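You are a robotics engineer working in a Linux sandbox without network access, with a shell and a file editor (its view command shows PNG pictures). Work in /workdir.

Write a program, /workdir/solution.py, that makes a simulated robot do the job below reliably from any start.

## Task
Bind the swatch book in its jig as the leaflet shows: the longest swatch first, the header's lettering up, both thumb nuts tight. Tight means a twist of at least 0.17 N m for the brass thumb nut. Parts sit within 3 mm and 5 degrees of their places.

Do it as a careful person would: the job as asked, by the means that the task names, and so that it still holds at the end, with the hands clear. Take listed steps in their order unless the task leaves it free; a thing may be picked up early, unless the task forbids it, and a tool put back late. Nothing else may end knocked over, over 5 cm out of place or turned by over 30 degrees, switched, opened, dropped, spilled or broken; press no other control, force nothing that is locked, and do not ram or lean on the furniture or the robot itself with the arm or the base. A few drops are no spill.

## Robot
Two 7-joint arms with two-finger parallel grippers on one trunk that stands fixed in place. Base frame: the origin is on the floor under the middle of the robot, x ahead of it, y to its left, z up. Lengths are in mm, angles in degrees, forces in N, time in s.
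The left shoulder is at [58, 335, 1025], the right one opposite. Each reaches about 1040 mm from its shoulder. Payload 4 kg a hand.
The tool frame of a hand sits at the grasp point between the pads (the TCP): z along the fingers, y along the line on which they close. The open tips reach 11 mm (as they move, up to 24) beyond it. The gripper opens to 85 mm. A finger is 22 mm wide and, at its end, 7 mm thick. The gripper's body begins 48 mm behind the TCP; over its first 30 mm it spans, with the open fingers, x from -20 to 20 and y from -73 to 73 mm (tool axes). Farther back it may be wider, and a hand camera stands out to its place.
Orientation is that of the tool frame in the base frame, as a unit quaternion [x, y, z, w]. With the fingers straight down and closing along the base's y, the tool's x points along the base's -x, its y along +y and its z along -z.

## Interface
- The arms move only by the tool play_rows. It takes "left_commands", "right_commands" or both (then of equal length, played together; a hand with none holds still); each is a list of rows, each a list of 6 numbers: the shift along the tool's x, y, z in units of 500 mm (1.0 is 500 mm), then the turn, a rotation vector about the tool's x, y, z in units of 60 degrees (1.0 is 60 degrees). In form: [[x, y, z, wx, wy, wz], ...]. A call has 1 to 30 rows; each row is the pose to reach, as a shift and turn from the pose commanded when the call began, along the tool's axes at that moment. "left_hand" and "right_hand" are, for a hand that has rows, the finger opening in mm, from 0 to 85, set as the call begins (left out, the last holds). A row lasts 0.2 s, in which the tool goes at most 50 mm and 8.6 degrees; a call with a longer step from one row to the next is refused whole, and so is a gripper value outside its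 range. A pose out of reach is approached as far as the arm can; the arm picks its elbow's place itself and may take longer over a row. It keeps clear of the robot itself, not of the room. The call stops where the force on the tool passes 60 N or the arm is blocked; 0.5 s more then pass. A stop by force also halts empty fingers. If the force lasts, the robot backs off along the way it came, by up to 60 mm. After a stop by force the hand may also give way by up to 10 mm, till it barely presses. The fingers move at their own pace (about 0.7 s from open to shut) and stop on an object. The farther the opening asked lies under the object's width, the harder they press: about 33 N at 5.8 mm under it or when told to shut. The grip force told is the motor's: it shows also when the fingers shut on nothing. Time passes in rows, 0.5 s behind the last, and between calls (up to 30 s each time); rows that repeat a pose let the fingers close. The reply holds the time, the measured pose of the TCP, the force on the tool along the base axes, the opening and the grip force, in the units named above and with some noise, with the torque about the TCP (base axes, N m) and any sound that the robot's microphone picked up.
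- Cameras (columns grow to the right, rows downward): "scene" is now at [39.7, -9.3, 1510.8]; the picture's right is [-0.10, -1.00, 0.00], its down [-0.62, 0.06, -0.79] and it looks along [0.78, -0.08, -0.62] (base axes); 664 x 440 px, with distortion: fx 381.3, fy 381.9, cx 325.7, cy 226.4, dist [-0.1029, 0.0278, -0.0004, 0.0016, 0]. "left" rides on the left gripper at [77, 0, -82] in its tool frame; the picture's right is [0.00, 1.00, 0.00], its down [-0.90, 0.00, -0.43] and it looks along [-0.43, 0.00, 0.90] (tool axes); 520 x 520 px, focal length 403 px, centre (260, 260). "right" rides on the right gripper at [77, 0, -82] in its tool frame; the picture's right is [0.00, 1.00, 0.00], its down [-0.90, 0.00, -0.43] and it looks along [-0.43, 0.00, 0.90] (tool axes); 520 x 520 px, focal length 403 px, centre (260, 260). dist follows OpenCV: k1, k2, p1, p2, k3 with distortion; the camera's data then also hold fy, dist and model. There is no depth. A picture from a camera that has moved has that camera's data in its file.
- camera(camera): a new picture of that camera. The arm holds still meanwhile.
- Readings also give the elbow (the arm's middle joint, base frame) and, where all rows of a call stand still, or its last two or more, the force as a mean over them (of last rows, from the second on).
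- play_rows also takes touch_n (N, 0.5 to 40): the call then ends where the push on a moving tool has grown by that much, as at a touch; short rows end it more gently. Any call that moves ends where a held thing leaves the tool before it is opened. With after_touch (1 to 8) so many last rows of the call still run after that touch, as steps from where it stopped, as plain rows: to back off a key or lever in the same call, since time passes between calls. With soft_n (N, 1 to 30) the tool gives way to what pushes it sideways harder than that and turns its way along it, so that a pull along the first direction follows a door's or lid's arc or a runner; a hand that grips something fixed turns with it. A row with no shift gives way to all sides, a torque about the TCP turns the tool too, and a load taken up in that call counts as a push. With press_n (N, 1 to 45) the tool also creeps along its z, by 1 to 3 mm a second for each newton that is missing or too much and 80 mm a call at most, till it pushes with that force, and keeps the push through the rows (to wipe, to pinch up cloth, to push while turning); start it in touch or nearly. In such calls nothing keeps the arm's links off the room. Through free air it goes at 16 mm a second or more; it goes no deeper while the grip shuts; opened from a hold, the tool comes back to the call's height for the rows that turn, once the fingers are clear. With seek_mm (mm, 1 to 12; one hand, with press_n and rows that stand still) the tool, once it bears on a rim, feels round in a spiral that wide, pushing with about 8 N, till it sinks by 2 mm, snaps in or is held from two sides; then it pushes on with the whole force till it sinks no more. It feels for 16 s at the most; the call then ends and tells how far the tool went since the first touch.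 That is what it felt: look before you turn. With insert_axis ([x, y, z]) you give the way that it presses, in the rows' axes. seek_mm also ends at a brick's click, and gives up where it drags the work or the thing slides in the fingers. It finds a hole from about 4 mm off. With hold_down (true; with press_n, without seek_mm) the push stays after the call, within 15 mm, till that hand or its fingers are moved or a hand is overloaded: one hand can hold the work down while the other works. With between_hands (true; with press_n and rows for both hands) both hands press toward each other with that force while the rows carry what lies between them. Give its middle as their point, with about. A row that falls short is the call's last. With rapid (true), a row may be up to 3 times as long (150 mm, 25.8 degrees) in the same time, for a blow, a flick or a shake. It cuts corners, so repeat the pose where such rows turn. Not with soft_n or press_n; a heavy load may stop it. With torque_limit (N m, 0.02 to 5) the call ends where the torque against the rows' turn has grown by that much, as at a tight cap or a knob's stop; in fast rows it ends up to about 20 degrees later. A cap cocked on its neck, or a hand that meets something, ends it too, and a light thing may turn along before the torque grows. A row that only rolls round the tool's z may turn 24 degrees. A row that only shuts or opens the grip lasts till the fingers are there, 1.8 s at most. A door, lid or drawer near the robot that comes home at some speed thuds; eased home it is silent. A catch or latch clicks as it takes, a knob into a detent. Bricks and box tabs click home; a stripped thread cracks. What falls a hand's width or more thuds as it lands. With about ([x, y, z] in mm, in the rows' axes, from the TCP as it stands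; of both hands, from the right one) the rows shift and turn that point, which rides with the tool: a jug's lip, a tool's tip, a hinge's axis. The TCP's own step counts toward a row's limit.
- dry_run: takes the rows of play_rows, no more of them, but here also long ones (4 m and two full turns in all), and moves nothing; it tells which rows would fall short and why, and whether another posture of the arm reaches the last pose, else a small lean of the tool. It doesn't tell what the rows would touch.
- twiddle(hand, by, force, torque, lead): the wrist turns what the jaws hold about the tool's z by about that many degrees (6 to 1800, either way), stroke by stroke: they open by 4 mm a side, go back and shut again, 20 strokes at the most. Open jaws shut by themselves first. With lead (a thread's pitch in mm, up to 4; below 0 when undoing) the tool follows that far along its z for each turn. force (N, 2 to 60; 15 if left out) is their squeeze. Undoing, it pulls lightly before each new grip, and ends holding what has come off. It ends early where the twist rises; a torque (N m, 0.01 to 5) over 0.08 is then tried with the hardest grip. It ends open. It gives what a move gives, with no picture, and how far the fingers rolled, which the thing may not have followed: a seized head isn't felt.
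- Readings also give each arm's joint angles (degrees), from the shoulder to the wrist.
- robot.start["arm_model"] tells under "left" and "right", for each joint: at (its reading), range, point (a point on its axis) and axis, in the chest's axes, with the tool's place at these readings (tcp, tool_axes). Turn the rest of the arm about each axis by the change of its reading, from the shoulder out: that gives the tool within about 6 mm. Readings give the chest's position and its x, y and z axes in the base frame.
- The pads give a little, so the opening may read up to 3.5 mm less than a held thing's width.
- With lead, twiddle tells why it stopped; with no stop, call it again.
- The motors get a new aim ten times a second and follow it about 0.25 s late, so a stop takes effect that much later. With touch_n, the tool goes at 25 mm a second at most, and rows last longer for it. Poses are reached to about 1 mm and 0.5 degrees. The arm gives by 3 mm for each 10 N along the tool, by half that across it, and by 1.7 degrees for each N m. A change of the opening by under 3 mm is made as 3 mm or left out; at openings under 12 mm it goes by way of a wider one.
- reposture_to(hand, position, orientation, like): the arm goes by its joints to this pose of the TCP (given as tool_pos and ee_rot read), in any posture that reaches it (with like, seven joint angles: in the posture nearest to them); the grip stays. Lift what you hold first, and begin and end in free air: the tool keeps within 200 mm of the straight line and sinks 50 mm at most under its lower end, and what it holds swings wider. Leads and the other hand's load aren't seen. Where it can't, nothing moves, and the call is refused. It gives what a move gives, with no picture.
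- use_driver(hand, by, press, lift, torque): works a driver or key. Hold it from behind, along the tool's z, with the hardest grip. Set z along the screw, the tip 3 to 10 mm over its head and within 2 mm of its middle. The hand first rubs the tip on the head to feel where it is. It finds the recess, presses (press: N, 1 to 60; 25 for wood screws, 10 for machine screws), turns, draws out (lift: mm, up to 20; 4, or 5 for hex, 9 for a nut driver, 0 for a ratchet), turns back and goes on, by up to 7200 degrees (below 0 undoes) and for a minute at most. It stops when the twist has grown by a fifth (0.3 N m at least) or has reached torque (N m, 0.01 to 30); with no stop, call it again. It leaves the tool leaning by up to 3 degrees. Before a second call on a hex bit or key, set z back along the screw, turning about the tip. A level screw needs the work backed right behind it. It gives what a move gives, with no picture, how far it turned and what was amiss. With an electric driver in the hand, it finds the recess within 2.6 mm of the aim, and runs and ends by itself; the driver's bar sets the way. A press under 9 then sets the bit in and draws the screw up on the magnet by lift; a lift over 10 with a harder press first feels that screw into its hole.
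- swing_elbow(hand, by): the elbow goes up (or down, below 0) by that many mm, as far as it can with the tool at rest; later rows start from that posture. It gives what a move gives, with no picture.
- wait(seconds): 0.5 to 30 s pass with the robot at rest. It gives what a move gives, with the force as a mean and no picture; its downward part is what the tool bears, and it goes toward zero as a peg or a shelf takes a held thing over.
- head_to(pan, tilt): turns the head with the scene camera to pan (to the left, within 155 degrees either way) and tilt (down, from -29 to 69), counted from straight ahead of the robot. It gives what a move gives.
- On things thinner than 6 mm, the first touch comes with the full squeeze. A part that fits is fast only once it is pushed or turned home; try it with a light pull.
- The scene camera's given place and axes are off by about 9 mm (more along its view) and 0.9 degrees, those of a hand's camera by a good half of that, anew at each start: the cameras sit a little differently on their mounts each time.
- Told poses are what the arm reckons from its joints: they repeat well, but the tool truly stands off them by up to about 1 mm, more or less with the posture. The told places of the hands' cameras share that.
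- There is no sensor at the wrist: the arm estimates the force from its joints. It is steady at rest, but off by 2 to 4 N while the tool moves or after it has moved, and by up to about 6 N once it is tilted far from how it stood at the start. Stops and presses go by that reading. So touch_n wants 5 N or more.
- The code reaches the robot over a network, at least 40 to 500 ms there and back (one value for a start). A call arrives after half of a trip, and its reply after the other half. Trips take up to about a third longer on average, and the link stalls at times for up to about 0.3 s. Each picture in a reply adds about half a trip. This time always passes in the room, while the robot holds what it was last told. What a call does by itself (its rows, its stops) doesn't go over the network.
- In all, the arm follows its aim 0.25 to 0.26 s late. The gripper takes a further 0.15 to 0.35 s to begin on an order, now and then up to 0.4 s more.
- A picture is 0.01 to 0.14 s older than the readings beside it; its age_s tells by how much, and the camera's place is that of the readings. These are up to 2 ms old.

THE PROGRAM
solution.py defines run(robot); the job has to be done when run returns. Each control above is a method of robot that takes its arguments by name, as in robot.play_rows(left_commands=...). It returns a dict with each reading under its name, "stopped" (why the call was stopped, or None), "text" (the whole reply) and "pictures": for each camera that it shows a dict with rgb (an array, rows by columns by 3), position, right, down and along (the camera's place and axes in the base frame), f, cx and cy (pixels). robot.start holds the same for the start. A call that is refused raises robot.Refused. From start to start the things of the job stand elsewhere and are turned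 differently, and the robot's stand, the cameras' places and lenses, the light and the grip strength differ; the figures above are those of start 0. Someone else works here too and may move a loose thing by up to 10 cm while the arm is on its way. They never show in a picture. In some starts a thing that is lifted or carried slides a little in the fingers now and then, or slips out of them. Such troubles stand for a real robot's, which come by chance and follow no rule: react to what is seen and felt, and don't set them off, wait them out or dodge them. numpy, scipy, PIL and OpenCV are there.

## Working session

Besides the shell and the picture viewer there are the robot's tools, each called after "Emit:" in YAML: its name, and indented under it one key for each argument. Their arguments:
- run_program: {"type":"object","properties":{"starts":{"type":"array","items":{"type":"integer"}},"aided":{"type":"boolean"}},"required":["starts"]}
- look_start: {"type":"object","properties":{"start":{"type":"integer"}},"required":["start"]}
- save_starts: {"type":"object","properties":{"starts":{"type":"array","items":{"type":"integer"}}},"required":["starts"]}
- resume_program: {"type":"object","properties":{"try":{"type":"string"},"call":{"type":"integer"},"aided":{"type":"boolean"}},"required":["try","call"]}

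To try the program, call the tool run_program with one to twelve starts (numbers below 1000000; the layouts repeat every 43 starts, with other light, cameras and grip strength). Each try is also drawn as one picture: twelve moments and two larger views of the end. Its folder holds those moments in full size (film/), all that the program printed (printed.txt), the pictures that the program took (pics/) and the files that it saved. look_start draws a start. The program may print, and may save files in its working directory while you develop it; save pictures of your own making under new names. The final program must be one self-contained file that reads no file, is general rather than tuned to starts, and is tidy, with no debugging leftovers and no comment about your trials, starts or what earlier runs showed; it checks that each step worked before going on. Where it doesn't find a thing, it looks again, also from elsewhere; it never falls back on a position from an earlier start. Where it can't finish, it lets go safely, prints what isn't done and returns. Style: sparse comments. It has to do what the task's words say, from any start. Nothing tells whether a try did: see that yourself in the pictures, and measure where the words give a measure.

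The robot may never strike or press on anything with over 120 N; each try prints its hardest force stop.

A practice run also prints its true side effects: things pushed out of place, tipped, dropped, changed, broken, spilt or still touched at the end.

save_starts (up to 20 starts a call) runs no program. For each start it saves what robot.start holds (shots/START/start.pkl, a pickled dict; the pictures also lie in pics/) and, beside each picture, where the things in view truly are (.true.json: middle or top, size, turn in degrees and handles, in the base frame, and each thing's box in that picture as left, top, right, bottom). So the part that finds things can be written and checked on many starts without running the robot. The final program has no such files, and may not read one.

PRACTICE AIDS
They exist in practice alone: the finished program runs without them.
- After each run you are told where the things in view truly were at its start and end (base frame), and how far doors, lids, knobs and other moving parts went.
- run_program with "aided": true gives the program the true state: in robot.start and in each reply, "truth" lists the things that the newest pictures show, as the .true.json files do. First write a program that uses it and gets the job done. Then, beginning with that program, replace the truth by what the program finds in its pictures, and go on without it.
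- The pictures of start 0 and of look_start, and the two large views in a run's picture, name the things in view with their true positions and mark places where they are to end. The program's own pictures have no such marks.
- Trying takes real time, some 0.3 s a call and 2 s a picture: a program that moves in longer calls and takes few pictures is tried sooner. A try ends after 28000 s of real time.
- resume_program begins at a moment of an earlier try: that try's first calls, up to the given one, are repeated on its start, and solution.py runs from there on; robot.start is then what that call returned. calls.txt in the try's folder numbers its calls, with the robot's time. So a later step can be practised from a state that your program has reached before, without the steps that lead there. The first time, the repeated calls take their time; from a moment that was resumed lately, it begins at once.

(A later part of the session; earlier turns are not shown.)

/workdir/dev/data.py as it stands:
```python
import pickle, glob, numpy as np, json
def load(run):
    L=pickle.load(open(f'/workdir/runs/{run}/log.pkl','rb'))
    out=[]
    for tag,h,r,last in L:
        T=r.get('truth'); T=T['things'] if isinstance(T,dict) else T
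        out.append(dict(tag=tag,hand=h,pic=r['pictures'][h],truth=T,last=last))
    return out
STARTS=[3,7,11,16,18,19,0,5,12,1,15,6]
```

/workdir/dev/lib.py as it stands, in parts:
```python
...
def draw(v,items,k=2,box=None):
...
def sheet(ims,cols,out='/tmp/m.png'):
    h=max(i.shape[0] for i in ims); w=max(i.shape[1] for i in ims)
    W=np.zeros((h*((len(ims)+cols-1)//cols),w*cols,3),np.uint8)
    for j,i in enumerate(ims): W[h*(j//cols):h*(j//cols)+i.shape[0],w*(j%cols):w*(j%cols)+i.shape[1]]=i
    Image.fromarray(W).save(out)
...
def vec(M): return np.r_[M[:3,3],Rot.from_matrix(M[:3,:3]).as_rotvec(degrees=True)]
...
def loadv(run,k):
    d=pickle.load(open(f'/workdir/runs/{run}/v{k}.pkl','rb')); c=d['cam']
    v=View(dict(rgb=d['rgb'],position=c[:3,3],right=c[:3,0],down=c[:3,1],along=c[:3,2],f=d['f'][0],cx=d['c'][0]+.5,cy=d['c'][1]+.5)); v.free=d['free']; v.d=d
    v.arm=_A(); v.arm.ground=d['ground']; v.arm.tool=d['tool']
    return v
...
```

```bash
cd /workdir && cat src/b_vision.py; cat dev/lib.py
```

```text
def grid(*axes):
    return np.array(list(itertools.product(*axes)), float)


def span(half, step):
    return np.arange(-half, half + 1e-6, step)


# ---------------------------------------------------------------- models: edge samples, as rows of point and tangent

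def segment(a, b, pitch=3.0):
    a, b = np.array(a, float), np.array(b, float)
    n = max(2, int(np.linalg.norm(b - a) / pitch))
    P = a + (b - a) * ((np.arange(n) + 0.5) / n)[:, None]
    return np.hstack([P, np.tile(unit(b - a), (n, 1))])


def outward(E):
    return np.cross(E[:, 3:], UP)


def facing(E, eye):
    return np.sum((eye - E[:, :3]) * outward(E), 1)


def circle(centre, r, n):
    a = np.arange(n) * 2 * np.pi / n
    out = np.stack([np.cos(a), np.sin(a), 0 * a], 1)
    return np.hstack([centre + r * out, np.cross(UP, out)])


def flanks(centre, r, z0, z1, eye, pitch):
    """The two outlines of an upright cylinder."""
    d = (eye - centre) * [1, 1, 0]
    if np.linalg.norm(d) < 2 * r + 5:
        return np.zeros((0, 6))
    side = r * unit(np.cross(UP, d))
    return np.vstack([segment(centre + s * side + z0 * UP, centre + s * side + z1 * UP, pitch) for s in (1, -1)])


class Plate:
    """A plate's frame lies on its top face midway between the holes, x toward the bound end."""

    def __init__(self, name, length, width, thick, head, bevel=0.0):
        self.name, self.length, self.width, self.thick = name, length, width, thick
        self.head, self.tail = head, head - length
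        h, t, w, r, z = head, self.tail, width / 2, 5, -bevel
        pitch = max(2.0, length / 100)
        self.sides = [segment([h, r - w, z], [h, w - r, z], pitch),
                      segment([h - r, w, z], [t + r, w, z], 1.5 * pitch),
                      segment([t, w - r, z], [t, r - w, z], pitch),
                      segment([t + r, -w, z], [h - r, -w, z], 1.5 * pitch)]
        self.rim = np.vstack(self.sides)

    def outline(self, eye):
        """The top face's edges, without those that a side face shows next to."""
        return self.rim[facing(self.rim, eye) < 0.05 * eye[2]]

    def marks(self, eye):
        """The eyelets."""
        E = np.vstack([circle(c, 3.5, 32) for c in HOLES])
        return np.vstack([E[facing(E, eye) > 0]] + [circle(c, 5.7, 32) for c in HOLES])

    def edges(self, eye):
        return np.vstack([self.outline(eye), self.marks(eye)])

    def rough(self, eye):
        """The edges that are not mistaken from a few mm off."""
        return self.edges(eye)

    def hull(self, T):
        return apply(T, grid((self.head, self.tail), (-self.width / 2, self.width / 2), (0, -self.thick)))

    def box(self, T, below=0.0):
        depth = self.thick + below
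        return T @ frame([self.head - self.length / 2, 0, -depth / 2]), np.array([self.length, self.width, depth]) / 2

    def risers(self, T):
        """The two bars of the jig under a plate in its own place."""
        middle, apart = self.head - self.length / 2, min(40, self.length / 2 - 14.5)
        return [(T @ frame([middle + s * apart, 0, -self.thick - 4]), np.array([4, 20, 4])) for s in (-1, 1)]


class Header(Plate):
    def marks(self, eye):
        """The straight strokes of the lettering."""
        upright = (-21.9, -20.0, -14.3, -12.45, -10.9, -3.55, -2.05, 6.2, 13.55)
        across = (-21.5, -16, -24.7), (-1.5, 4, -24.7), (-1.5, 4, -16.1)
        E = np.vstack([segment([x, -23, 0], [x, -17, 0], 1.0) for x in upright]
                      + [segment([a, y, 0], [b, y, 0], 1.0) for a, b, y in across])
        return np.vstack([E, E * [-1, -1, 1, -1, -1, 1]])

    def rough(self, eye):
        return self.outline(eye)


HOLES = np.array([[28.5, 0, 0], [-28.5, 0, 0]])
SWATCHES = [Plate(f'{n} mm swatch', n, 54, 6, 45.5) for n in (225, 190, 155, 120)]
HEADER = Header('header', 91, 54, 9, 45.5, bevel=0.45)
PLATES = SWATCHES + [HEADER]
BACK = Plate('back', 256, 62, 8, 50.5, bevel=0.4)
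BOARD = Plate('jig', 680, 300, 12, 340)
POST_HEIGHT = 44.0
STOPS = [(x, y, (16, 5)) for x in (-100, 100) for y in (-36.5, 36.5)] + [(x, 0, (5, 21)) for x in (-133, 133)]


def hole_edges(eye):
    return np.vstack([circle(c, 3.5, 32) for c in HOLES])


def post_edges(eye, base, posts=HOLES):
    """The posts, from a height over the back upward."""
    E = []
    for c in posts:
        shoulder = circle(c + (POST_HEIGHT - 1) * UP, 3, 16)
        E += [circle(c + POST_HEIGHT * UP, 2, 12), shoulder[facing(shoulder, eye) < 0.5 * eye[2]],
              flanks(c, 3, max(base + 1, POST_HEIGHT - 20), POST_HEIGHT - 1, eye, 1.0)]
    return np.vstack(E)


def nut_edges(eye):
    """A nut's frame lies in the middle of its knurled disc; the collar points down."""
    rings = [(12.05, 5, 48), (12.25, -4.6, 32), (3.3, 5, 24), (3.3, -9, 32), (6.8, -8.8, 24)]
    E = np.vstack([circle(z * UP, r, n) for r, z, n in rings]
                  + [flanks(0 * UP, 12.5, -4, 4, eye, 1.2), flanks(0 * UP, 7, -8.5, -5.5, eye, 1.0)])
    Q = E[:, None, :3] + unit(eye - E[:, :3])[:, None] * np.arange(1, 26, 1.5)[:, None]
    r, z = np.hypot(Q[..., 0], Q[..., 1]), Q[..., 2]
    return E[~np.any((r > 3.32) & ((r < 11.8) & (abs(z) < 4.8) | (r < 6.5) & (z < 0) & (z > -8.6)), 1)]


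def tip_reach(width):
    """How far the finger tips stand beyond the TCP."""
    return np.sqrt(57.5 ** 2 - (width / 2 - 5.5) ** 2) - 33


def finger_edges(width):
    z, E = tip_reach(width), []
    for s in (1, -1):
        y = s * width * 0.502
        E += [segment([x, y + s * out, z - 35.5], [x, y + s * out, z - 6], 1.5)
              for x, out in ((11, 6.6), (11, 1.45), (-11, 0))]
        E += [segment([-6, y, z], [6, y, z], 1.0), segment([11, y + 2 * s, z - 37.6], [11, y + 6 * s, z - 37.6], 1.0)]
    return np.vstack(E)


def finger_hulls(width):
    z, y = tip_reach(width), width / 2
    pad = np.vstack([grid((-11, 11), (y, y + 7), (z, z - 38)), grid((-8, 8), (y + 13,), (z - 10, z - 38))])
    links = np.vstack([grid((-14, 14), (y + 1, y + 22), (z - 36,)), grid((-20, 20), (10, 73), (-30, -48))])
    return [hull * [1, s, 1] for hull in (pad, links) for s in (1, -1)]


# ---------------------------------------------------------------- pictures

class View:
    def __init__(self, pic):
        self.rgb = pic['rgb'].astype(np.float32)
        self.tone = cv2.GaussianBlur((self.rgb / 100) ** 1.6, (0, 0), 0.7)
        self.log = np.log(cv2.GaussianBlur(self.rgb, (0, 0), 1.0) + 8)
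        self.cam = frame(pic['position'], np.array([pic['right'], pic['down'], pic['along']]).T)
        self.f = np.array([pic['f'], pic.get('fy', pic['f'])])
        self.c = np.array([pic['cx'], pic['cy']]) - 0.5
        self.dist = pic.get('dist')
        self.free = np.zeros(self.rgb.shape[:2], np.uint8)
        self.free[4:-4, 4:-4] = 1

    def project(self, P):
        Q = (P - self.cam[:3, 3]) @ self.cam[:3, :3]
        q = Q[..., :2] / np.maximum(Q[..., 2:], 1e-3)
        if self.dist is not None:
            r2 = np.minimum(np.sum(q * q, -1, keepdims=True), 2)
            q = q * (1 + self.dist[0] * r2 + self.dist[1] * r2 * r2)
        return np.clip(q * self.f + self.c, -1e4, 1e4)

    def on_plane(self, uv, z):
        q = (np.asarray(uv, float) - self.c) / self.f
        ray = np.concatenate([q, np.ones_like(q[..., :1])], -1) @ self.cam[:3, :3].T
        return self.cam[:3, 3] + ray * (z - self.cam[2, 3]) / ray[..., 2:]

    def eye(self, T):
        return apply(inv(T), self.cam[:3, 3])

    def sample(self, img, uv):
        flat = uv.reshape(len(uv), -1, 2).astype(np.float32)
        return cv2.remap(img, flat, None, cv2.INTER_LINEAR).reshape(uv.shape[:-1] + img.shape[2:])

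    def colour(self, P):
        return self.sample(self.log, self.project(P))

    def sees(self, P):
        return self.sample(self.free, self.project(P)) > 0 if len(P) else np.zeros(0, bool)

    def stencil(self, hulls, margin=0):
        mask = np.zeros_like(self.free)
        for P in hulls:
            ring = cv2.convexHull(np.round(self.project(P)).astype(np.int32))
            cv2.fillConvexPoly(mask, ring, 1)
            if margin:
                cv2.polylines(mask, [ring], True, 1, 2 * margin)
        return mask > 0

    def without(self, hulls, margin=3):
        """This view, blind to what these bodies hide."""
        v = copy.copy(self)
        v.free = self.free * ~self.stencil(hulls, margin)
        return v

    def normals(self, T, E):
        uv = self.project(apply(T, E[:, :3]))
        t = unit(self.project(apply(T, E[:, :3] + 0.1 * E[:, 3:])) - uv)
        return uv, t, t[:, ::-1] * [1, -1]

    def seek(self, T, E, reach):
        """For each edge sample: its place and normal in the picture, and the offset and strength of the edge there."""
        uv, t, n = self.normals(T, E)
        s = np.arange(-reach - 1, reach + 1.1, 0.5)
        line = uv[:, None] + s[:, None] * n[:, None]
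        tone = sum(self.sample(self.tone, line + k * t[:, None]) for k in (-1, 0, 1)) / 3
        g = np.linalg.norm(tone[:, 2:] - tone[:, :-2], axis=2)
        peak = (g[:, 1:-1] >= g[:, :-2]) & (g[:, 1:-1] >= g[:, 2:])
        strength = peak * g[:, 1:-1] / (1.6 * tone[:, 2:-2].mean(2) + 0.3)
        s = s[2:-2]
        k = np.argmax(np.sqrt(strength) * np.exp(-0.5 * (s / reach) ** 2), 1)
        i = np.arange(len(k))
        a, b, c = g[i, k], g[i, k + 1], g[i, k + 2]
        return uv, n, s[k] + 0.25 * np.clip((c - a) / np.maximum(2 * b - a - c, 1e-6), -1, 1), strength[i, k]

    def match(self, T, E, shifts, blur=1.0):
        """How well the edges meet the picture's, for each of many shifts of the model or of its single points."""
        if not len(E):
            return np.zeros(len(shifts))
        n = 1.5 * blur * self.normals(T, E)[2]
        log = cv2.GaussianBlur(self.log, (0, 0), blur)
        uv = self.project(apply(T, E[:, :3]) + shifts.reshape(len(shifts), -1, 3))
        step = np.linalg.norm(self.sample(log, uv + n) - self.sample(log, uv - n), axis=2)
        return np.sum(step / (step + 0.3) * self.sample(self.free, uv), 1)


def support(views, edges, T, within=1.2):
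    """The share of a model's edges in view that the pictures bear out."""
    hits = []
    for v in views:
        E = edges(v.eye(T))
        E = E[v.sees(apply(T, E[:, :3]))]
        if len(E):
            _, _, off, strength = v.seek(T, E, within + 1)
            hits += list((abs(off) < within) & (strength > 0.035))
    return float(np.mean(hits)) if len(hits) >= 10 else 0.0


def snap(views, edges, T, shifts, blur=1.0):
    score = sum(v.match(T, edges(v.eye(T)), shifts, blur) for v in views)
    return frame(shifts[np.argmax(score)]) @ T


def fit(terms, T, sigma, reaches=(8, 4, 2.5, 2)):
    """Moves the pose T, by about sigma (mm, degrees), till the edges of each (view, edges) lie on the picture's."""
    sigma = np.array(sigma, float)
    x = np.zeros(6)
    for reach in reaches:
        now, found = T @ nudge(x), []
        for v, edges in terms:
            E = edges(v.eye(now))
            E = E[v.sees(apply(now, E[:, :3]))]
            if len(E):
                uv, n, off, strength = v.seek(now, E, reach)
                found.append((v, E[:, :3], n, np.sum(uv * n, 1) + off, np.clip(strength / 0.1, 0, 1) ** 2))
        if not found:
            break

        def misfit(x):
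            now = T @ nudge(x)
            return np.concatenate([np.sum(v.project(apply(now, P)) * n, 1) - d for v, P, n, d, _ in found])

        weight = np.concatenate([f[-1] for f in found])
        r = misfit(x)
        J = np.stack([(misfit(x + 0.01 * e) - r) / 0.01 for e in np.eye(6)], 1)
        step = np.zeros(6)
        for width in (1.0, 0.6, 0.4, 0.3, 0.25, 0.25):
            w = weight / (1 + ((r + J @ step) / (width * reach)) ** 2) ** 2
            step = -np.linalg.solve(J.T * w @ J + np.diag(sigma ** -2.0), J.T * w @ r + x / sigma ** 2)
        x = x + step
    return T @ nudge(x)


def each(views, edges):
    return [(v, edges) for v in views]

import glob,sys
exec(compile(''.join(open(_f).read() for _f in sorted(glob.glob('/workdir/src/*.py'))),'src','exec'))
def note(*a,**k):
    if "-v" in sys.argv: print("  ",*a)
from data import load,STARTS
from PIL import Image
def draw(v,items,k=2,box=None):
    im=cv2.resize((255*(v.rgb/255)**.7).astype(np.uint8),None,fx=k,fy=k,interpolation=cv2.INTER_CUBIC)
    for T,edges,col in items:
        E=edges(apply(inv(T),v.cam[:3,3])) if callable(edges) else edges
        for u in v.project(apply(T,E[:,:3])):
            cv2.circle(im,tuple(int(round(a)) for a in ((u+.5)*k-.5)*16),12,col,-1,cv2.LINE_AA,4)
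    if box is not None:
        c,h=box; c=np.clip(np.round(c).astype(int),h,520-h); im=im[(c[1]-h)*k:(c[1]+h)*k,(c[0]-h)*k:(c[0]+h)*k]
    return im
def sheet(ims,cols,out='/tmp/m.png'):
    h=max(i.shape[0] for i in ims); w=max(i.shape[1] for i in ims)
    W=np.zeros((h*((len(ims)+cols-1)//cols),w*cols,3),np.uint8)
    for j,i in enumerate(ims): W[h*(j//cols):h*(j//cols)+i.shape[0],w*(j%cols):w*(j%cols)+i.shape[1]]=i
    Image.fromarray(W).save(out)
def toolpose(d):
    h=d['hand']; return frame(d['last'][h+'_tool_pos'],Rot.from_quat(d['last'][h+'_ee_rot']).as_matrix())
def ext(w): return 11 + np.sqrt(57.5**2 - (37-(85-w)/2)**2) - 44
def tr(d,name): return [t for t in d['truth'] if t['name'].startswith(name)]
np.set_printoptions(precision=2,suppress=True,linewidth=200)
import pickle,functools
@functools.cache
def seat(s,h):
    S=pickle.load(open(f'/workdir/shots/{s}/start.pkl','rb'))
    return inv(frame(S[h+'_tool_pos'],Rot.from_quat(S[h+'_ee_rot']).as_matrix()))@View(S['pictures'][h]).cam
def vec(M): return np.r_[M[:3,3],Rot.from_matrix(M[:3,:3]).as_rotvec(degrees=True)]
def shot(d,s,eyes):
    v=View(d['pic']); h=d['hand']; tool=toolpose(d); v.cam=tool@eyes[s,h]
    return v.without([apply(tool,H) for H in finger_hulls(d['last'][h+'_width'])])

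class _A: pass
def loadv(run,k):
    d=pickle.load(open(f'/workdir/runs/{run}/v{k}.pkl','rb')); c=d['cam']
    v=View(dict(rgb=d['rgb'],position=c[:3,3],right=c[:3,0],down=c[:3,1],along=c[:3,2],f=d['f'][0],cx=d['c'][0]+.5,cy=d['c'][1]+.5)); v.free=d['free']; v.d=d
    v.arm=_A(); v.arm.ground=d['ground']; v.arm.tool=d['tool']
    return v
def loads(run,k):
    d=pickle.load(open(f'/workdir/runs/{run}/s{k}.pkl','rb')); vs=[]
    for e in d['views']:
        c=e['cam']; v=View(dict(rgb=e['rgb'],position=c[:3,3],right=c[:3,0],down=c[:3,1],along=c[:3,2],f=e['f'][0],cx=e['c'][0]+.5,cy=e['c'][1]+.5)); v.free=e['free']; v.d=e
        v.arm=_A(); v.arm.ground=e['ground']; vs.append(v)
    d['views']=vs; d['truth']={t['name'].split()[0]:t for v in vs for t in v.d['truth'] if t['name'].endswith(('linen swatch','header'))}
    return d
COL=dict(zip(('blue','cream','red','yellow','walnut'),PLATES))
```

```bash
cd /workdir && grep -n "" runs/057_start871/out.txt | cut -c1-230 | head -40; sed -n 75,160p runs/057_start871/calls.txt | cut -c1-160
```

```text
1:3 t10 swing: right 36.08 37.94 [-21.6, 33.3, -61.8, 82.8, 29.4, 81.1, 139.3]
2:4 t13 swung: [223.2, -342.1, 1413.0] [-2.1, 23.2, -25.0, 83.5, 9.9, 75.3, 156.4] [ 0.1  0.  -0.   0.  -0.  -0. ] head pan, tilt: [-5.5, 52.1]
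3:8 t23 SOUND key: taken 
4:11 t33 SOUND key: left_mean force [0.08, 2.05, 0.08]
5:11 t33 SOUND key: right_mean force [-1.28, -0.25, 0.82]
6:40 t72 back: 0.90 0.94
7:44 t80 posts: [-0.83  0.55 -0.07 -0.    0.   -0.23] 759.02 0.80 [v1]
8:44 t80 survey: [ 649.72 -130.17  751.02   -0.     -0.     90.08] [679.89 -53.51 759.02  -0.     0.    89.56] {155: ([681.36,  54.66, 764.82,   0.  ,   0.  ,   0.12]), 225: ([716.2 , 144.78, 765.66,   0.  ,   0.  ,   0.04]), 190:
9:45 t80 SOUND key: every row is in reach 
10:45 t80 dry: every row is in reach
11:45 t80 plan: 225 mm swatch right [-63.09   0.    12.11] [ 0. 30. -0.] 0.00 34.32 [198.57 -34.78   6.63   0.     0.   -89.52]
12:46 t92 swing: right 29.18 20.89 [61.0, 61.5, 35.3, 56.2, -11.9, 46.3, -41.3]
13:47 t94 swung: [274.0, -37.0, 1237.9] [54.8, 59.2, 19.0, 55.8, 7.7, 45.9, -51.9] [ 0.17  0.42  0.08 -0.09 -0.05 -0.12] head pan, tilt: [-5.5, 52.1]
14:48 t94 hover: 225 mm swatch [ 0.61  0.25  0.56  0.    0.   -0.02] 1.00 [v2]
15:54 t106 DROP: 225 mm swatch 7 [648.47  70.03 851.23  24.8   30.01   0.02]
16:56 t110 TROUBLE: dropped
17:78 t148 survey: [ 649.72 -130.17  751.02   -0.     -0.     90.08] [679.89 -53.51 759.02  -0.     0.    89.56] {225: ([703.95,  96.82, 771.96,  -0.  ,   0.  ,  23.1 ]), 190: ([ 698.97, -314.82,  765.91,    0.  ,   -0.  ,    0.05
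18:78 t148 SAVED: 1 False {225: (([703.95,  96.82, 771.96,  -0.  ,   0.  ,  23.1 ]), np.float64(0.0029197862898089964))}
19:79 t148 dry: every row is in reach
20:79 t148 plan: 225 mm swatch right [18.6   0.   14.07] [ 0. 25.  0.] 0.00 39.38 [150.51 -22.9   12.94   0.     0.   -66.46]
21:82 t162 hover: 225 mm swatch [ 0.35 -0.25  0.2   0.    0.    0.  ] 1.00 [v3]
22:89 t175 swing: right 35.80 40.59 [-12.9, 57.1, -41.9, 74.0, 12.3, 51.8, 71.1]
23:90 t177 swung: [385.1, -341.9, 1292.0] [-1.2, 50.9, -16.2, 74.7, -15.4, 52.3, 90.0] [ 0.11 -0.22 -0.34 -0.06 -0.12 -0.07] head pan, tilt: [-5.5, 52.1]
24:92 t179 hand: 225 mm swatch [-0.3   0.12 -2.17  0.02  0.19 -0.18] 0.94 1.00 [v4]
25:92 t179 posts: [-0.13 -0.13  0.    0.    0.    0.79] 759.03 0.83 [v5]
26:95 t183 hand: 225 mm swatch [-0.11  0.18 -0.42  0.    0.   -0.38] 0.93 1.00 [v6]
27:104 t194 over: [-0.09  0.69  0.12 -0.07 -0.02  0.23] [-0.6, -1.0, -0.8]
28:105 t196 SOUND key: stopped in row 8 (right hand) the force on the tool changed by as much as was asked; the commanded pose now lies on the row's line
29:105 t196 stop: right ["stopped in row 8 (right hand): the force on the tool changed by as much as was asked; the commanded pose now lies on the row's line, as far along as the tool got"]
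30:107 t197 hand: 225 mm swatch [ 0.16  0.11  0.35 -0.05 -0.2  -0.23] 0.93 1.00 [v7]
31:107 t197 entered: [[ 29.04  -0.04  41.66] [-27.95   0.21  41.73]] [0.4, 1.0, 1.2]
32:111 t203 hand: 225 mm swatch [ 0.04 -0.02  0.12 -0.04  0.19  0.05] 0.92 0.98 [v8]
33:111 t203 posts: [-0.14 -0.39  0.   -0.   -0.    0.09] 759.03 0.79 [v9]
34:114 t207 hand: 225 mm swatch [ 0.   -0.05  0.03 -0.06 -0.15  0.08] 0.94 1.00 [v10]
35:116 t210 over: [-0.19 -0.22  0.34 -0.13  0.04 -0.03] [1.0, -0.6, 1.6]
36:119 t213 hand: 225 mm swatch [ 0.04  0.11  0.3   0.05  0.91 -0.19] 0.94 1.00 [v11]
37:119 t213 entered: [[ 28.37  -0.25  39.49] [-28.62  -0.09  40.77]] [-0.3, 0.1, 5.5]
38:123 t219 hand: 225 mm swatch [ 0.    0.01 -0.03 -0.01  0.21  0.  ] 0.94 0.98 [v12]
39:123 t219 posts: [-0.35  0.19  0.   -0.   -0.    0.06] 759.03 0.79 [v13]
40:126 t223 hand: 225 mm swatch [-0.02 -0.01  0.18  0.    0.29 -0.03] 0.93 1.00 [v14]
75 146.3 s play_rows
76 146.6 s camera
77 148.3 s play_rows
78 148.6 s camera
79 155.8 s dry_run
80 158.8 s play_rows
81 161.7 s play_rows
82 162.0 s camera
83 163.7 s play_rows
84 165.7 s play_rows
85 167.8 s play_rows
86 169.2 s play_rows
87 170.4 s play_rows
88 172.9 s play_rows
89 175.3 s play_rows
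90 177.4 s swing_elbow
91 178.7 s wait
92 179.0 s camera
93 181.6 s play_rows
94 182.9 s wait
95 183.2 s camera
96 184.3 s play_rows
97 185.6 s wait
98 186.6 s play_rows
99 187.9 s wait
100 188.9 s play_rows
101 190.2 s wait
102 191.2 s play_rows
103 192.5 s wait
104 193.5 s play_rows
105 196.1 s play_rows
106 197.4 s wait
107 197.7 s camera
108 199.4 s play_rows
109 201.4 s play_rows
110 202.7 s wait
111 203.0 s camera
112 205.5 s play_rows
113 206.8 s wait
114 207.1 s camera
115 208.3 s play_rows
116 209.6 s wait
117 211.9 s play_rows
118 213.2 s wait
119 213.5 s camera
120 215.5 s play_rows
121 217.4 s play_rows
122 218.8 s wait
123 219.0 s camera
124 221.4 s play_rows
125 222.7 s wait
126 223.0 s camera
127 224.2 s play_rows
128 225.5 s wait
129 226.4 s play_rows
130 227.7 s wait
131 230.2 s play_rows
132 231.5 s wait
133 231.8 s camera
134 233.6 s play_rows
135 235.6 s play_rows
136 236.9 s wait
137 237.2 s camera
138 239.8 s play_rows
139 241.1 s wait
140 241.4 s camera
141 242.6 s play_rows
142 243.8 s wait
143 244.8 s play_rows
144 246.1 s wait
145 247.1 s play_rows
146 248.4 s wait
147 250.8 s play_rows
148 252.1 s wait
149 252.4 s camera
150 254.6 s play_rows
151 256.0 s play_rows
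152 257.2 s play_rows
153 258.8 s play_rows
154 260.1 s wait
155 260.4 s camera
156 262.2 s wait
157 263.4 s wait
158 266.8 s play_rows
159 270.0 s play_rows
160 273.9 s play_rows
```

View /workdir/runs/057_start871/film.png

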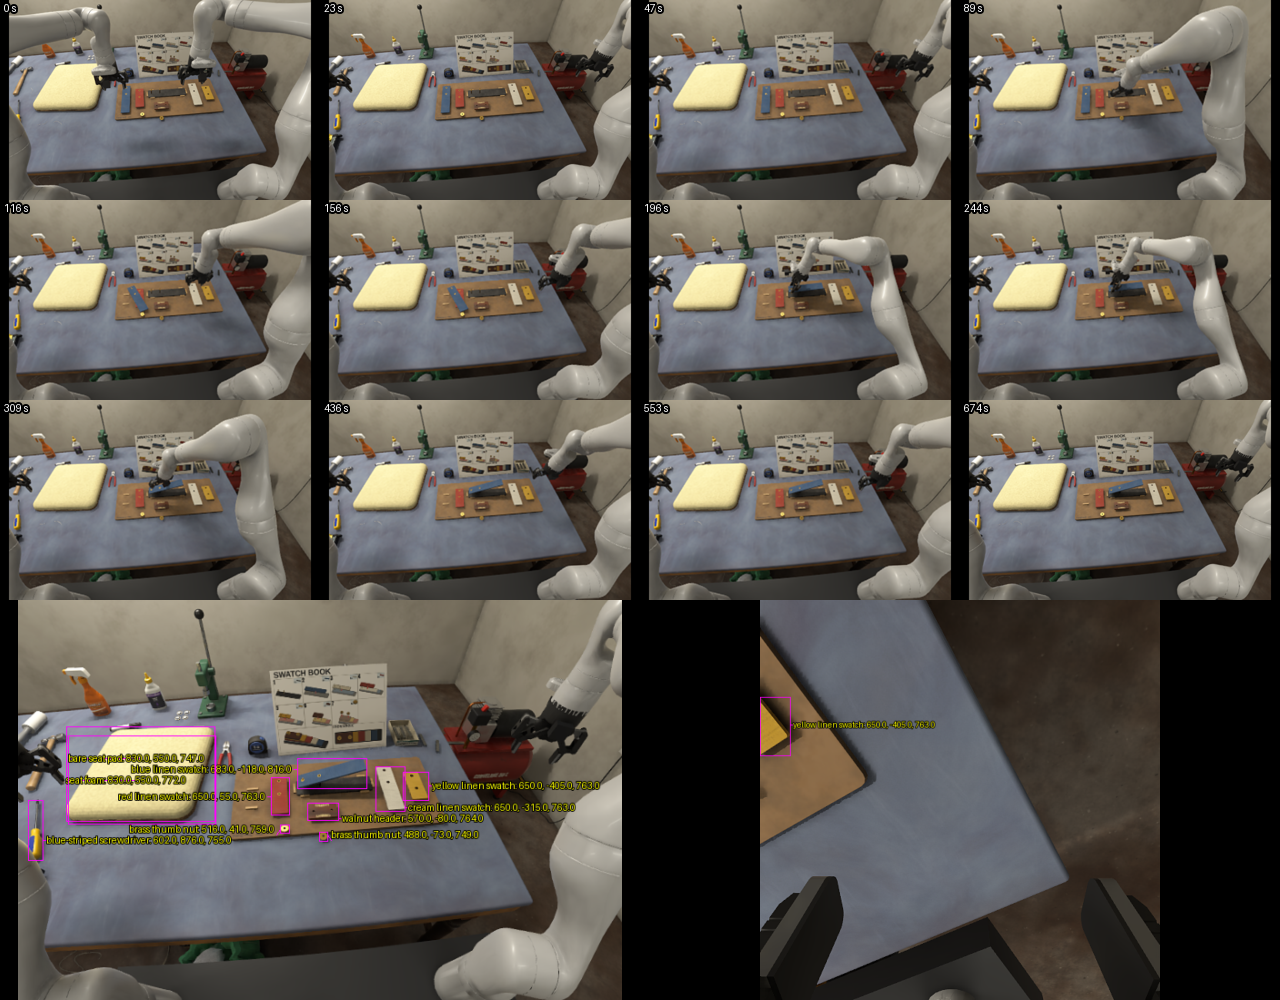

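```bash
cd /workdir && grep -n "" runs/057_start871/out.txt | cut -c1-200 | sed -n 40,76p; grep -h "entered" runs/04[5-9]_*/out.txt runs/05*_*/out.txt | wc -l;  grep -h "entered" runs/04[5-9]_*/out.txt runs/05*_*/out.txt | awk '{print}' | python -c "
import sys,re,numpy as np
Z=[]
for l in sys.stdin:
    n=[float(x) for x in re.findall(r'-?\d+\.?\d*',l.split('entered:')[1])]
    Z.append(n)
Z=np.array(Z); m=Z[:,[2,5]].max(1)
print(np.histogram(m,bins=[30,34,35,36,37,38,39,40,41,42,43,44,45,46,50]))
"
```

```text
40:126 t223 hand: 225 mm swatch [-0.02 -0.01  0.18  0.    0.29 -0.03] 0.93 1.00 [v14]
41:130 t228 over: [ 0.3  -0.04 -0.08  0.02  0.25 -0.38] [-1.1, 0.4, -0.2]
42:131 t230 stop: right ["stopped in row 8 (right hand): the force on the tool changed by as much as was asked; the commanded pose now lies on the row's line, as far along as the tool got"]
43:133 t232 hand: 225 mm swatch [ 0.04 -0.06  0.28 -0.    0.42  0.13] 0.94 1.00 [v15]
44:133 t232 entered: [[ 29.03   0.21  40.67] [-27.97  -0.17  41.1 ]] [-1.5, 1.4, 1.7]
45:137 t237 hand: 225 mm swatch [ 0.01  0.    0.   -0.02  0.09  0.  ] 0.94 0.98 [v16]
46:137 t237 posts: [-0.06 -0.29 -0.   -0.   -0.   -0.04] 759.03 0.79 [v17]
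47:140 t241 hand: 225 mm swatch [-0.02  0.    0.11 -0.    0.2  -0.02] 0.94 1.00 [v18]
48:146 t248 over: [-0.3   0.05  0.21  0.09  0.18  0.07] [-0.7, -0.9, -0.6]
49:149 t252 hand: 225 mm swatch [ 0.17  0.09  0.63  0.05  0.48 -0.17] 0.96 1.00 [v19]
50:149 t252 entered: [[ 28.79  -0.58  39.64] [-28.21  -0.27  40.26]] [-2.5, -2.2, 5.4]
51:150 t255 SOUND key: stopped in row 6 (right hand) the force on the tool changed by as much as was asked; the commanded pose now lies on the row's line
52:150 t255 stop: right ["stopped in row 6 (right hand): the force on the tool changed by as much as was asked; the commanded pose now lies on the row's line, as far along as the tool got"]
53:150 t255 lowered: [ 14.29   0.5  -27.85   0.01   0.26   0.05] [-0.2, -1.8, 1.0]
54:155 t260 seated: 225 mm swatch [-1.58  1.32 -0.15  0.    0.01  0.33] 0.29 0.27 [v20]
55:155 t260 TROUBLE: it does not lie flat on the stack
56:177 t300 survey: [ 649.72 -130.17  751.02   -0.     -0.     90.08] [680.52 -54.19 759.03  -0.    -0.    90.47] {155: ([681.72,  55.47, 765.92,  -0.  ,   0.  ,   0.27]), 190: ([ 699.18, -315.45,  76
57:177 t300 SAVED: 2 False {}
58:181 t311 posts: [ 0.76 -0.49 -0.    0.   -0.    0.05] 759.03 0.45 [v21]
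59:183 t313 seated: 225 mm swatch [ 1.92  2.27  0.04  0.   -0.04  0.25] 0.28 0.07 [v22]
60:184 t313 dry: every row is in reach
61:186 t320 SOUND key: stopped in row 10 (right hand) the force on the tool changed by as much as was asked; the commanded pose now lies on the row's line
62:186 t320 stop: right ["stopped in row 10 (right hand): the force on the tool changed by as much as was asked; the commanded pose now lies on the row's line, as far along as the tool got"]
63:189 t326 seated: 225 mm swatch [ 2.37  2.26  0.35  0.    0.09 -0.16] 0.28 0.08 [v23]
64:209 t361 survey: [ 649.72 -130.17  751.02   -0.     -0.     90.08] [681.   -53.42 759.03  -0.    -0.    90.52] {155: ([681.3 ,  54.9 , 765.04,  -0.  ,   0.  ,   0.3 ]), 91: ([568.83, -80.58, 766.96
65:209 t361 SAVED: 3 False {}
66:232 t401 swing: left 27.14 19.38 [-6.4, 33.6, 46.6, 71.5, -23.8, 84.4, 20.1]
67:233 t403 swung: [261.1, 400.0, 1388.0] [-17.6, 30.0, 24.6, 71.0, -12.1, 81.4, 11.0] [ 0.07  0.27 -0.45 -0.01  0.06 -0.06] head pan, tilt: [-5.5, 52.1]
68:268 t451 survey: [ 649.72 -130.17  751.02   -0.     -0.     90.08] [681.   -53.42 759.03  -0.    -0.    90.52] {155: ([681.57,  55.34, 766.08,   0.  ,   0.  ,   0.35]), 190: ([ 699.25, -315.2 ,  76
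69:268 t451 SAVED: 4 True {}
70:268 t451 TROUBLE: it is not to be seen
71:289 t505 survey: [ 649.72 -130.17  751.02   -0.     -0.     90.08] [681.   -53.42 759.03  -0.    -0.    90.52] {155: ([681.28,  55.77, 765.39,  -0.  ,   0.  ,   0.28]), 190: ([ 699.09, -315.24,  76
72:289 t505 SAVED: 5 False {}
73:293 t516 posts: [-0.    0.5  -0.    0.   -0.   -0.23] 759.03 0.40 [v24]
74:293 t516 posts: [-0.06  0.5  -0.    0.   -0.   -0.27] 759.03 0.40 [v25]
75:293 t516 TROUBLE: the posts were not made out
76:315 t553 survey: [ 649.72 -130.17  751.02   -0.     -0.     90.08] [681.   -53.42 759.03  -0.    -0.    90.52] {155: ([681.82,  55.15, 766.36,  -0.  ,   0.  ,   0.26]), 190: ([ 699.31, -315.08,  76
103
(array([ 0,  0, 24, 65,  7,  0,  0,  2,  2,  0,  3,  0,  0,  0]), array([30, 34, 35, 36, 37, 38, 39, 40, 41, 42, 43, 44, 45, 46, 50]))
```

```bash
cd /workdir/dev && cat > t50.py <<'E'
from lib import *
ims=[]
for k in (3,4,6,7):
    v=loadv('057_start871',k)
    ims.append(draw(v,[(T,e,(255,0,0)) for T,e in v.d['draw']],k=1) if 'draw' in v.d else draw(v,[],k=1))
print(v.d.keys())
sheet(ims,2)
E
python t50.py; cat hook.py; cd ..; grep -h -A12 " plan: " runs/04[5-9]_*/out.txt runs/05*_*/out.txt | grep "plan:\|hand:" | awk '/plan:/{p=$0;n=0;next} n==0{print p " || " $0; n=1}' | sed 's/  */ /g' | cut -c1-220 | python -c "
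import sys,re
for l in sys.stdin:
    a,b=l.split('||'); g=re.findall(r'\[([^\]]*)\]',a); h=re.findall(r'\[([^\]]*)\]',b)
    print(a.split('plan:')[1][:8],g[0].split()[0],g[1].split()[1],'|',h[0])
" | sort -k1,1 -k3,3n | awk 'NR%2==0'
```

```text
dict_keys(['tag', 'rgb', 'cam', 'free', 'f', 'c', 'items', 'truth', 'tool', 'ground', 'width'])


# ---- development only
import pickle, time, traceback
np.set_printoptions(precision=2, suppress=True, linewidth=250)
_N = dict(k=0, robot=None, f=None, views=[])
def vec(M): return np.r_[M[:3,3],Rot.from_matrix(M[:3,:3]).as_rotvec(degrees=True)]
class Spy:
    def __init__(s, r): s.r = r; s.start = r.start; s.Refused = r.Refused; s.n = 0; s.t = 0; s.truth = None; s.log = []
    def __getattr__(s, name):
        def call(**k):
            s.n += 1
            rep = getattr(s.r, name)(**k); s.t = rep.get('time', s.t)
            if name == 'camera': s.truth = rep.get('truth')
            for l in rep['text'].split('\n'):
                if name not in ('dry_run',) and not l.startswith(('time:', 'left_', 'right_', 'chest ', 'head pan', 'stopped in', 'left joints', 'right joints', 'taken')) and l not in s.log:
                    s.log.append(l); note('SOUND', name, l[:200])
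            for key in rep:
                if key not in s.start and 'joints allow' not in key and key not in s.log: s.log.append(key); note('SOUND key', key, str(rep[key])[:100])
            return rep
        return call
def note(tag, *a, v=None, draw=None):
    R = _N['robot']
    if R is None: return
    txt = ' '.join(f'{x:.2f}' if isinstance(x, float) else str(x).replace('\n', '').replace('array', '') for x in a)
    if v is not None:
        _N['k'] += 1; txt += f" [v{_N['k']}]"
        items = [(T, e(v.eye(T))) for T, e in draw if T is not None]
        pickle.dump(dict(tag=tag, rgb=v.rgb.astype(np.uint8), cam=v.cam, free=v.free, f=v.f, c=v.c, items=items, truth=R.truth, tool=v.arm.tool, ground=v.arm.ground, width=v.arm.read('width')), open(f"v{_N['k']}.pkl", 'wb'))
    _N['f'].write(f'{R.n} t{R.t:.0f} {tag}: {txt}\n'); _N['f'].flush()
_run = run
def run(robot):
    _N['robot'] = Spy(robot); _N['f'] = open('out.txt', 'w')
    try: _run(_N['robot'])
    except Exception:
        _N['f'].write(traceback.format_exc()); _N['f'].flush(); print(traceback.format_exc()[-400:])
 120 mm  -52.01 30. |  1.4 -0.08 -0.13 -0.18 0.28 -0.13
 120 mm  -43.38 35. |  0.78 0.11 0.04 -0.58 -0.08 0.14
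 120 mm  -32.01 30. |  0.66 -0.01 0.65 0.04 -0.65 0.08
 120 mm  -21.53 30. |  0.72 -0.03 -0.07 0.18 0.99 0.15
 120 mm  -21.25 20. |  0.59 0.06 0.35 -0.25 0.9 0.12
 120 mm  -18.54 20. | 0.71 0.04 0.28 0.05 0.69 0.47
 120 mm  -12.13 25. |  0.47 -0.07 0.1 -0.02 -0.06 0.03
 120 mm  -10.01 25. |  0.22 -0.12 0.48 0.1 0.9 -0.36
 155 mm  -71.53 30. |  0.58 -0.37 0.39 0.11 -0.09 -0.33
 155 mm  -70.01 25. | 0.53 0.08 0.19 0.28 0.3 0.06
 155 mm  -62.13 25. | -0.03 -0.03 0.35 0.39 -1.31 -0. 
 155 mm  -54.6 40. |  1.62 0.33 -0.3 0.03 0.48 0.3 
 155 mm  -43.09 30. |  0.5 -0.06 -0.25 -0.12 0.45 -0.08
 155 mm  -43.09 30. | -0.55 0.08 -0.57 -0.02 0.4 0.18
 155 mm  -28.54 20. |  0.74 0.03 -3.27 -0.05 0.92 -0.04
 155 mm  -20.01 25. |  0.03 0.02 -0.19 0.21 0.75 -0.02
 155 mm  6.26 35. |  0.58 -0.1 -0.04 0.26 1.72 -0.15
 190 mm  -73.74 35. |  0.69 -0. 0.23 -0.18 -0.2 -0.02
 190 mm  -71.25 20. |  0.32 0.01 0.14 -0.03 -0.62 0.06
 190 mm  -64.09 35. | -0.07 -0.33 0.24 -0.05 0.14 -0.32
 190 mm  -61.25 20. |  1.18 0.01 -0.67 -0.03 0.36 0.07
 190 mm  -61.25 20. | -0.05 0.16 -0.19 0.02 0.16 0.21
 190 mm  -43.09 30. |  1.05 0.06 -0.47 -0.4 0.1 0.05
 190 mm  -41.53 30. |  1.12 0.27 -0.23 -0.01 0.76 0.4 
 190 mm  -32.13 25. |  1.03 -0.03 -0.22 -0.51 0.74 0.05
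 190 mm  -31.25 20. |  0.87 -0.11 0.2 -0.44 0.17 -0.12
 225 mm  -64.09 35. |  0.06 0.28 -1.55 -0.03 -0.02 0.3 
 225 mm  -63.09 30. |  0.15 -0.06 0.31 0.17 0.32 -0.05
 225 mm  -63.09 30. |  0.55 0.74 -5.33 0.3 0.55 0.74
 225 mm  -63.09 30. | -0.17 -0.06 0.05 0.02 -0.12 -0.08
 225 mm  -63.07 35. |  0.55 -0.15 0.42 0.08 0.35 -0.19
 225 mm  -54.6 40. |  0.46 0.01 0.64 0.05 -0.18 0.05
 225 mm  -54.6 40. | -0.8 -0.03 0.49 -0.07 -0.5 -0.04
 225 mm  -38.54 20. |  0.14 0.22 0.15 -0. 0.45 0.37
 225 mm  -33.09 30. |  0.66 -0.47 -2.94 -0.26 -0.14 -0.72
 225 mm  -29.33 15. | 0.14 0.17 0.34 0.39 0.45 0.22
 225 mm  14.9 40. | -0.08 -0.18 -1.51 -0.04 0.01 0.28
 225 mm  14.9 40. | -0.22 -0.22 -0.43 0.06 -1.54 0.54
 225 mm  15.91 35. |  0. 0.02 -1.37 0.01 -0.21 0.02
 225 mm  15.91 35. |  0.79 -0.29 -1.04 0.02 -0.04 0.56
 225 mm  17.87 25. | -0.15 0.16 -2.54 -0.01 -1.05 -0.19
 header  -9.94 20. |  0.54 -0.07 -1.57 0.1 3.22 0.09
 header  -12.34 30. |  0.55 0.01 0.8 0.01 -0.18 -0.02
 header  -12.34 30. | -0.13 -0.09 0.06 -0.15 0.11 0.02
 header  -13.89 30. |  0.45 0.09 2.51 -0.03 -0.04 0.09
 header  -3.89 30. |  0.23 -0.12 0.61 0.04 0.08 -0.1 
 header  6.65 30. |  1.08 0.05 -4.44 -0.01 4.75 0.02
 header  -4.62 35. | 0.1 0.1 0.51 0.16 0.62 0.07
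 header  -24.86 40. |  0.26 -0.19 0.89 0.09 -0.08 -0.3 
 left [4 467.63 69.67 | -0.19 -0.07 -0.65 -0. 1.86 0. 
 left [5 521.16 126.61 | -0.35 -0. 0.91 -0.01 -0.38 -0. 
 right [ 417.85 -73.51 |  0.09 0.01 -0.39 -0. -0.45 -0. 
 right [ 656.37 -128.93 | -0.21 -0.08 -0.68 0.01 -3.95 0. 
 right [ 656.58 -128.94 |  0.43 0.05 -1. -0. 0.02 -0. 
 right [ 657.38 -128.87 | -0.28 -0.02 -0.5 -0. 0.06 -0. 
```

```bash
cd /workdir/dev && cat > t50.py <<'E'
from lib import *
ims=[]
for k in (3,4,6,7):
    v=loadv('057_start871',k)
    ims.append(draw(v,[(T,e,(255,0,0)) for T,e in v.d['items']],k=2,box=((260,300),200)))
    print(k,vec(v.d['items'][0][0]),[ (t['centre'],t.get('yaw'),t.get('tilt')) for t in v.d['truth'] or [] if t['name'].startswith('blue lin')])
sheet(ims,2)
E
python t50.py; cd ..; grep -H -A12 " plan: 225 mm swatch [a-z]* \[ *1[0-9]" runs/04[5-9]_*/out.txt runs/05*_*/out.txt | grep "plan:\|hand:\|entered" | sed 's/  */ /g' | cut -c1-170
```

```text
3 [704.37  96.72 772.16  -0.     0.    23.1 ] [([643.0, 70.0, 769.0], -157.0, 0)]
4 [ 635.21 -144.18  823.03   -0.2    -0.04   89.45] [([636.0, -211.0, 822.0], -90.0, 0)]
6 [680.09 -53.68 820.49   0.01   0.08  90.03] [([682.0, -120.0, 820.0], -89.0, 0)]
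7 [679.92 -53.09 806.72  -0.18  -0.06  90.1 ] [([682.0, -120.0, 808.0], -89.0, 2)]
runs/055_start861/out.txt:76 t118 plan: 225 mm swatch right [14.9 0. 11.64] [ 0. 40. -0.] 0.00 10.16
runs/055_start861/out.txt-88 t144 hand: 225 mm swatch [-0.22 -0.22 -0.43 0.06 -1.54 0.54] 0.98 0.97 [v4]
runs/055_start861/out.txt-91 t147 hand: 225 mm swatch [-0. 0.1 -0.43 0. -0.27 -0.31] 1.00 1.00 [v6]
runs/055_start861/out.txt-96 t152 hand: 225 mm swatch [ 0.01 0. 0.17 0. -0.62 0.03] 1.00 1.00 [v7]
runs/055_start861/out.txt-96 t152 entered: [[ 28.17 -0.32 37.28] [-28.83 -0.31 36.89]] [-1.3, 1.5, 2.5]
runs/055_start862/out.txt:81 t152 plan: 225 mm swatch right [15.91 0. 11.96] [ 0. 35. -0.] 0.00 19.52
runs/055_start862/out.txt-94 t183 hand: 225 mm swatch [ 0.79 -0.29 -1.04 0.02 -0.04 0.56] 1.00 1.00 [v4]
runs/055_start862/out.txt-97 t187 hand: 225 mm swatch [-0.05 0.15 -0.7 0. -0.67 -0.32] 1.00 1.00 [v6]
runs/055_start862/out.txt-102 t194 hand: 225 mm swatch [ 0.06 0.03 0.56 0. -1.12 -0.05] 1.00 1.00 [v7]
runs/055_start862/out.txt-102 t194 entered: [[ 28.57 -0.33 37.66] [-28.42 -0.09 36.79]] [0.4, 0.8, -1.2]
runs/055_start863/out.txt:77 t114 plan: 225 mm swatch right [14.9 0. 11.64] [ 0. 40. -0.] 0.00 32.17
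runs/055_start863/out.txt:111 t175 plan: 225 mm swatch left [17.87 0. 12.07] [ 0. 25. 0.] 0.00 23.57
runs/055_start863/out.txt-123 t194 hand: 225 mm swatch [-0.15 0.16 -2.54 -0.01 -1.05 -0.19] 0.97 1.00 [v5]
runs/055_start863/out.txt-126 t197 hand: 225 mm swatch [-0.06 0. -0.14 0. 0.05 0.04] 0.97 1.00 [v7]
runs/055_start863/out.txt-138 t209 hand: 225 mm swatch [ 0.12 -0. 0.26 0.03 -0.21 -0.03] 0.93 0.96 [v8]
runs/055_start863/out.txt-138 t209 entered: [[ 28.51 -0.25 36.27] [-28.49 -0.26 36.24]] [1.1, 1.1, -1.4]
runs/055_start864/out.txt:78 t133 plan: 225 mm swatch right [14.9 0. 11.64] [ 0. 40. -0.] 0.00 17.13
runs/055_start864/out.txt-90 t162 hand: 225 mm swatch [-0.34 -0.29 -0.85 -0.04 -0.39 0.74] 1.00 1.00 [v4]
runs/055_start864/out.txt-93 t166 hand: 225 mm swatch [-0. 0.09 -0.36 0. -0.4 -0.17] 1.00 1.00 [v6]
runs/055_start864/out.txt-105 t179 hand: 225 mm swatch [-0.01 -0.15 -0.13 0.01 -0.71 0.31] 1.00 1.00 [v7]
runs/055_start864/out.txt-105 t179 entered: [[ 28.37 0.24 35.66] [-28.62 0.13 34.83]] [-2.9, 2.0, -2.9]
runs/056_start862/out.txt:81 t159 plan: 225 mm swatch right [16.91 0. 12.11] [ 0. 30. -0.] 0.00 38.78
runs/056_start862/out.txt-95 t196 hand: 225 mm swatch [ 0.1 -0.15 -0.79 0.02 -0.26 0.28] 1.00 1.00 [v4]
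runs/056_start862/out.txt-98 t200 hand: 225 mm swatch [ 0.01 0.05 -0.26 0.05 -0.54 -0.08] 1.00 1.00 [v6]
runs/056_start862/out.txt-103 t207 hand: 225 mm swatch [-0. -0.02 -0.19 0.05 -0.4 0.02] 1.00 1.00 [v7]
runs/056_start862/out.txt-103 t207 entered: [[ 28.73 -0.28 36.61] [-28.27 -0.28 36.08]] [-0.4, 0.7, -1.2]
runs/056_start863/out.txt:77 t119 plan: 225 mm swatch right [14.9 0. 11.64] [ 0. 40. -0.] 0.00 31.48
runs/056_start863/out.txt-90 t147 hand: 225 mm swatch [-0.12 0.22 1.06 -0.01 1.34 -0.4 ] 1.00 1.00 [v4]
runs/056_start863/out.txt-93 t150 hand: 225 mm swatch [ 0.06 -0.01 0.05 -0.02 0.49 -0.04] 1.00 1.00 [v6]
runs/056_start863/out.txt-105 t162 hand: 225 mm swatch [-0.01 -0. -0.07 -0.03 -0.05 -0. ] 1.00 1.00 [v7]
runs/056_start863/out.txt-105 t162 entered: [[ 28.6 0.25 36.21] [-28.4 0.11 36.3 ]] [-2.1, 1.9, 1.7]
runs/056_start864/out.txt:78 t136 plan: 225 mm swatch right [15.91 0. 11.96] [ 0. 35. -0.] 0.00 30.36
runs/056_start864/out.txt-91 t167 hand: 225 mm swatch [ 0. 0.02 -1.37 0.01 -0.21 0.02] 1.00 1.00 [v4]
runs/056_start864/out.txt-94 t171 hand: 225 mm swatch [-0.02 0.06 -0.23 0.01 -1.19 -0.1 ] 1.00 1.00 [v6]
runs/056_start864/out.txt-105 t183 hand: 225 mm swatch [ 0. -0.01 -0.44 0. -0.93 -0.01] 1.00 1.00 [v7]
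runs/056_start864/out.txt-105 t183 entered: [[ 29.18 -0.17 36.65] [-27.82 -0.25 35.79]] [-3.3, 2.1, -3.0]
runs/057_start860/out.txt:119 t204 plan: 225 mm swatch right [12.61 0. 14.49] [ 0. 50. 0.] 4.01 25.49 [ 50.45 24.74 15.1 10.61 -3.46 -15.02]
runs/057_start860/out.txt-132 t232 hand: 225 mm swatch [-0.1 0.18 -0.75 -0.06 -0.9 -0.3 ] 0.99 1.00 [v5]
runs/057_start860/out.txt-135 t235 hand: 225 mm swatch [ 0.06 -0.05 -0.62 -0.06 -0.87 0.05] 1.00 1.00 [v7]
runs/057_start860/out.txt-147 t246 hand: 225 mm swatch [ 0.02 -0.05 -0.4 -0.02 -0.52 0.09] 1.00 1.00 [v8]
runs/057_start860/out.txt-147 t246 entered: [[ 28.93 0.25 36.34] [-28.07 -0.26 35.8 ]] [1.1, 2.2, 0.1]
runs/057_start870/out.txt:84 t148 plan: 225 mm swatch right [14.9 0. 11.64] [ 0. 40. -0.] 0.00 31.18 [154.87 -28.67 11.86 -0. 0. -69.54]
runs/057_start870/out.txt-97 t177 hand: 225 mm swatch [-0.08 -0.18 -1.51 -0.04 0.01 0.28] 0.98 1.00 [v4]
runs/057_start870/out.txt-100 t180 hand: 225 mm swatch [-0.03 0.07 -0.58 -0.01 -0.6 -0.1 ] 0.98 1.00 [v6]
runs/057_start871/out.txt:79 t148 plan: 225 mm swatch right [18.6 0. 14.07] [ 0. 25. 0.] 0.00 39.38 [150.51 -22.9 12.94 0. 0. -66.46]
runs/057_start871/out.txt-92 t179 hand: 225 mm swatch [-0.3 0.12 -2.17 0.02 0.19 -0.18] 0.94 1.00 [v4]
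runs/057_start871/out.txt-95 t183 hand: 225 mm swatch [-0.11 0.18 -0.42 0. 0. -0.38] 0.93 1.00 [v6]
runs/057_start871/out.txt-107 t197 hand: 225 mm swatch [ 0.16 0.11 0.35 -0.05 -0.2 -0.23] 0.93 1.00 [v7]
runs/057_start871/out.txt-107 t197 entered: [[ 29.04 -0.04 41.66] [-27.95 0.21 41.73]] [0.4, 1.0, 1.2]
runs/057_start871/out.txt-111 t203 hand: 225 mm swatch [ 0.04 -0.02 0.12 -0.04 0.19 0.05] 0.92 0.98 [v8]
runs/057_start872/out.txt:78 t125 plan: 225 mm swatch right [15.91 0. 11.96] [ 0. 35. -0.] 0.00 12.05 [144.9 -24.76 12.75 0. -0. -63.14]
runs/057_start872/out.txt-91 t152 hand: 225 mm swatch [ 0.29 -0.09 -1.33 0. -0.05 0.05] 1.00 1.00 [v4]
runs/057_start872/out.txt-94 t155 hand: 225 mm swatch [-0.03 0.02 -0.38 0.01 -0.63 -0.06] 1.00 1.00 [v6]
runs/057_start872/out.txt-106 t167 hand: 225 mm swatch [ 0.05 0.23 0.07 0.06 -1.02 -0.46] 1.00 1.00 [v7]
runs/057_start872/out.txt-106 t167 entered: [[ 29.04 -0.55 36.77] [-27.95 -0.38 35.76]] [-1.2, 1.6, -1.8]
```

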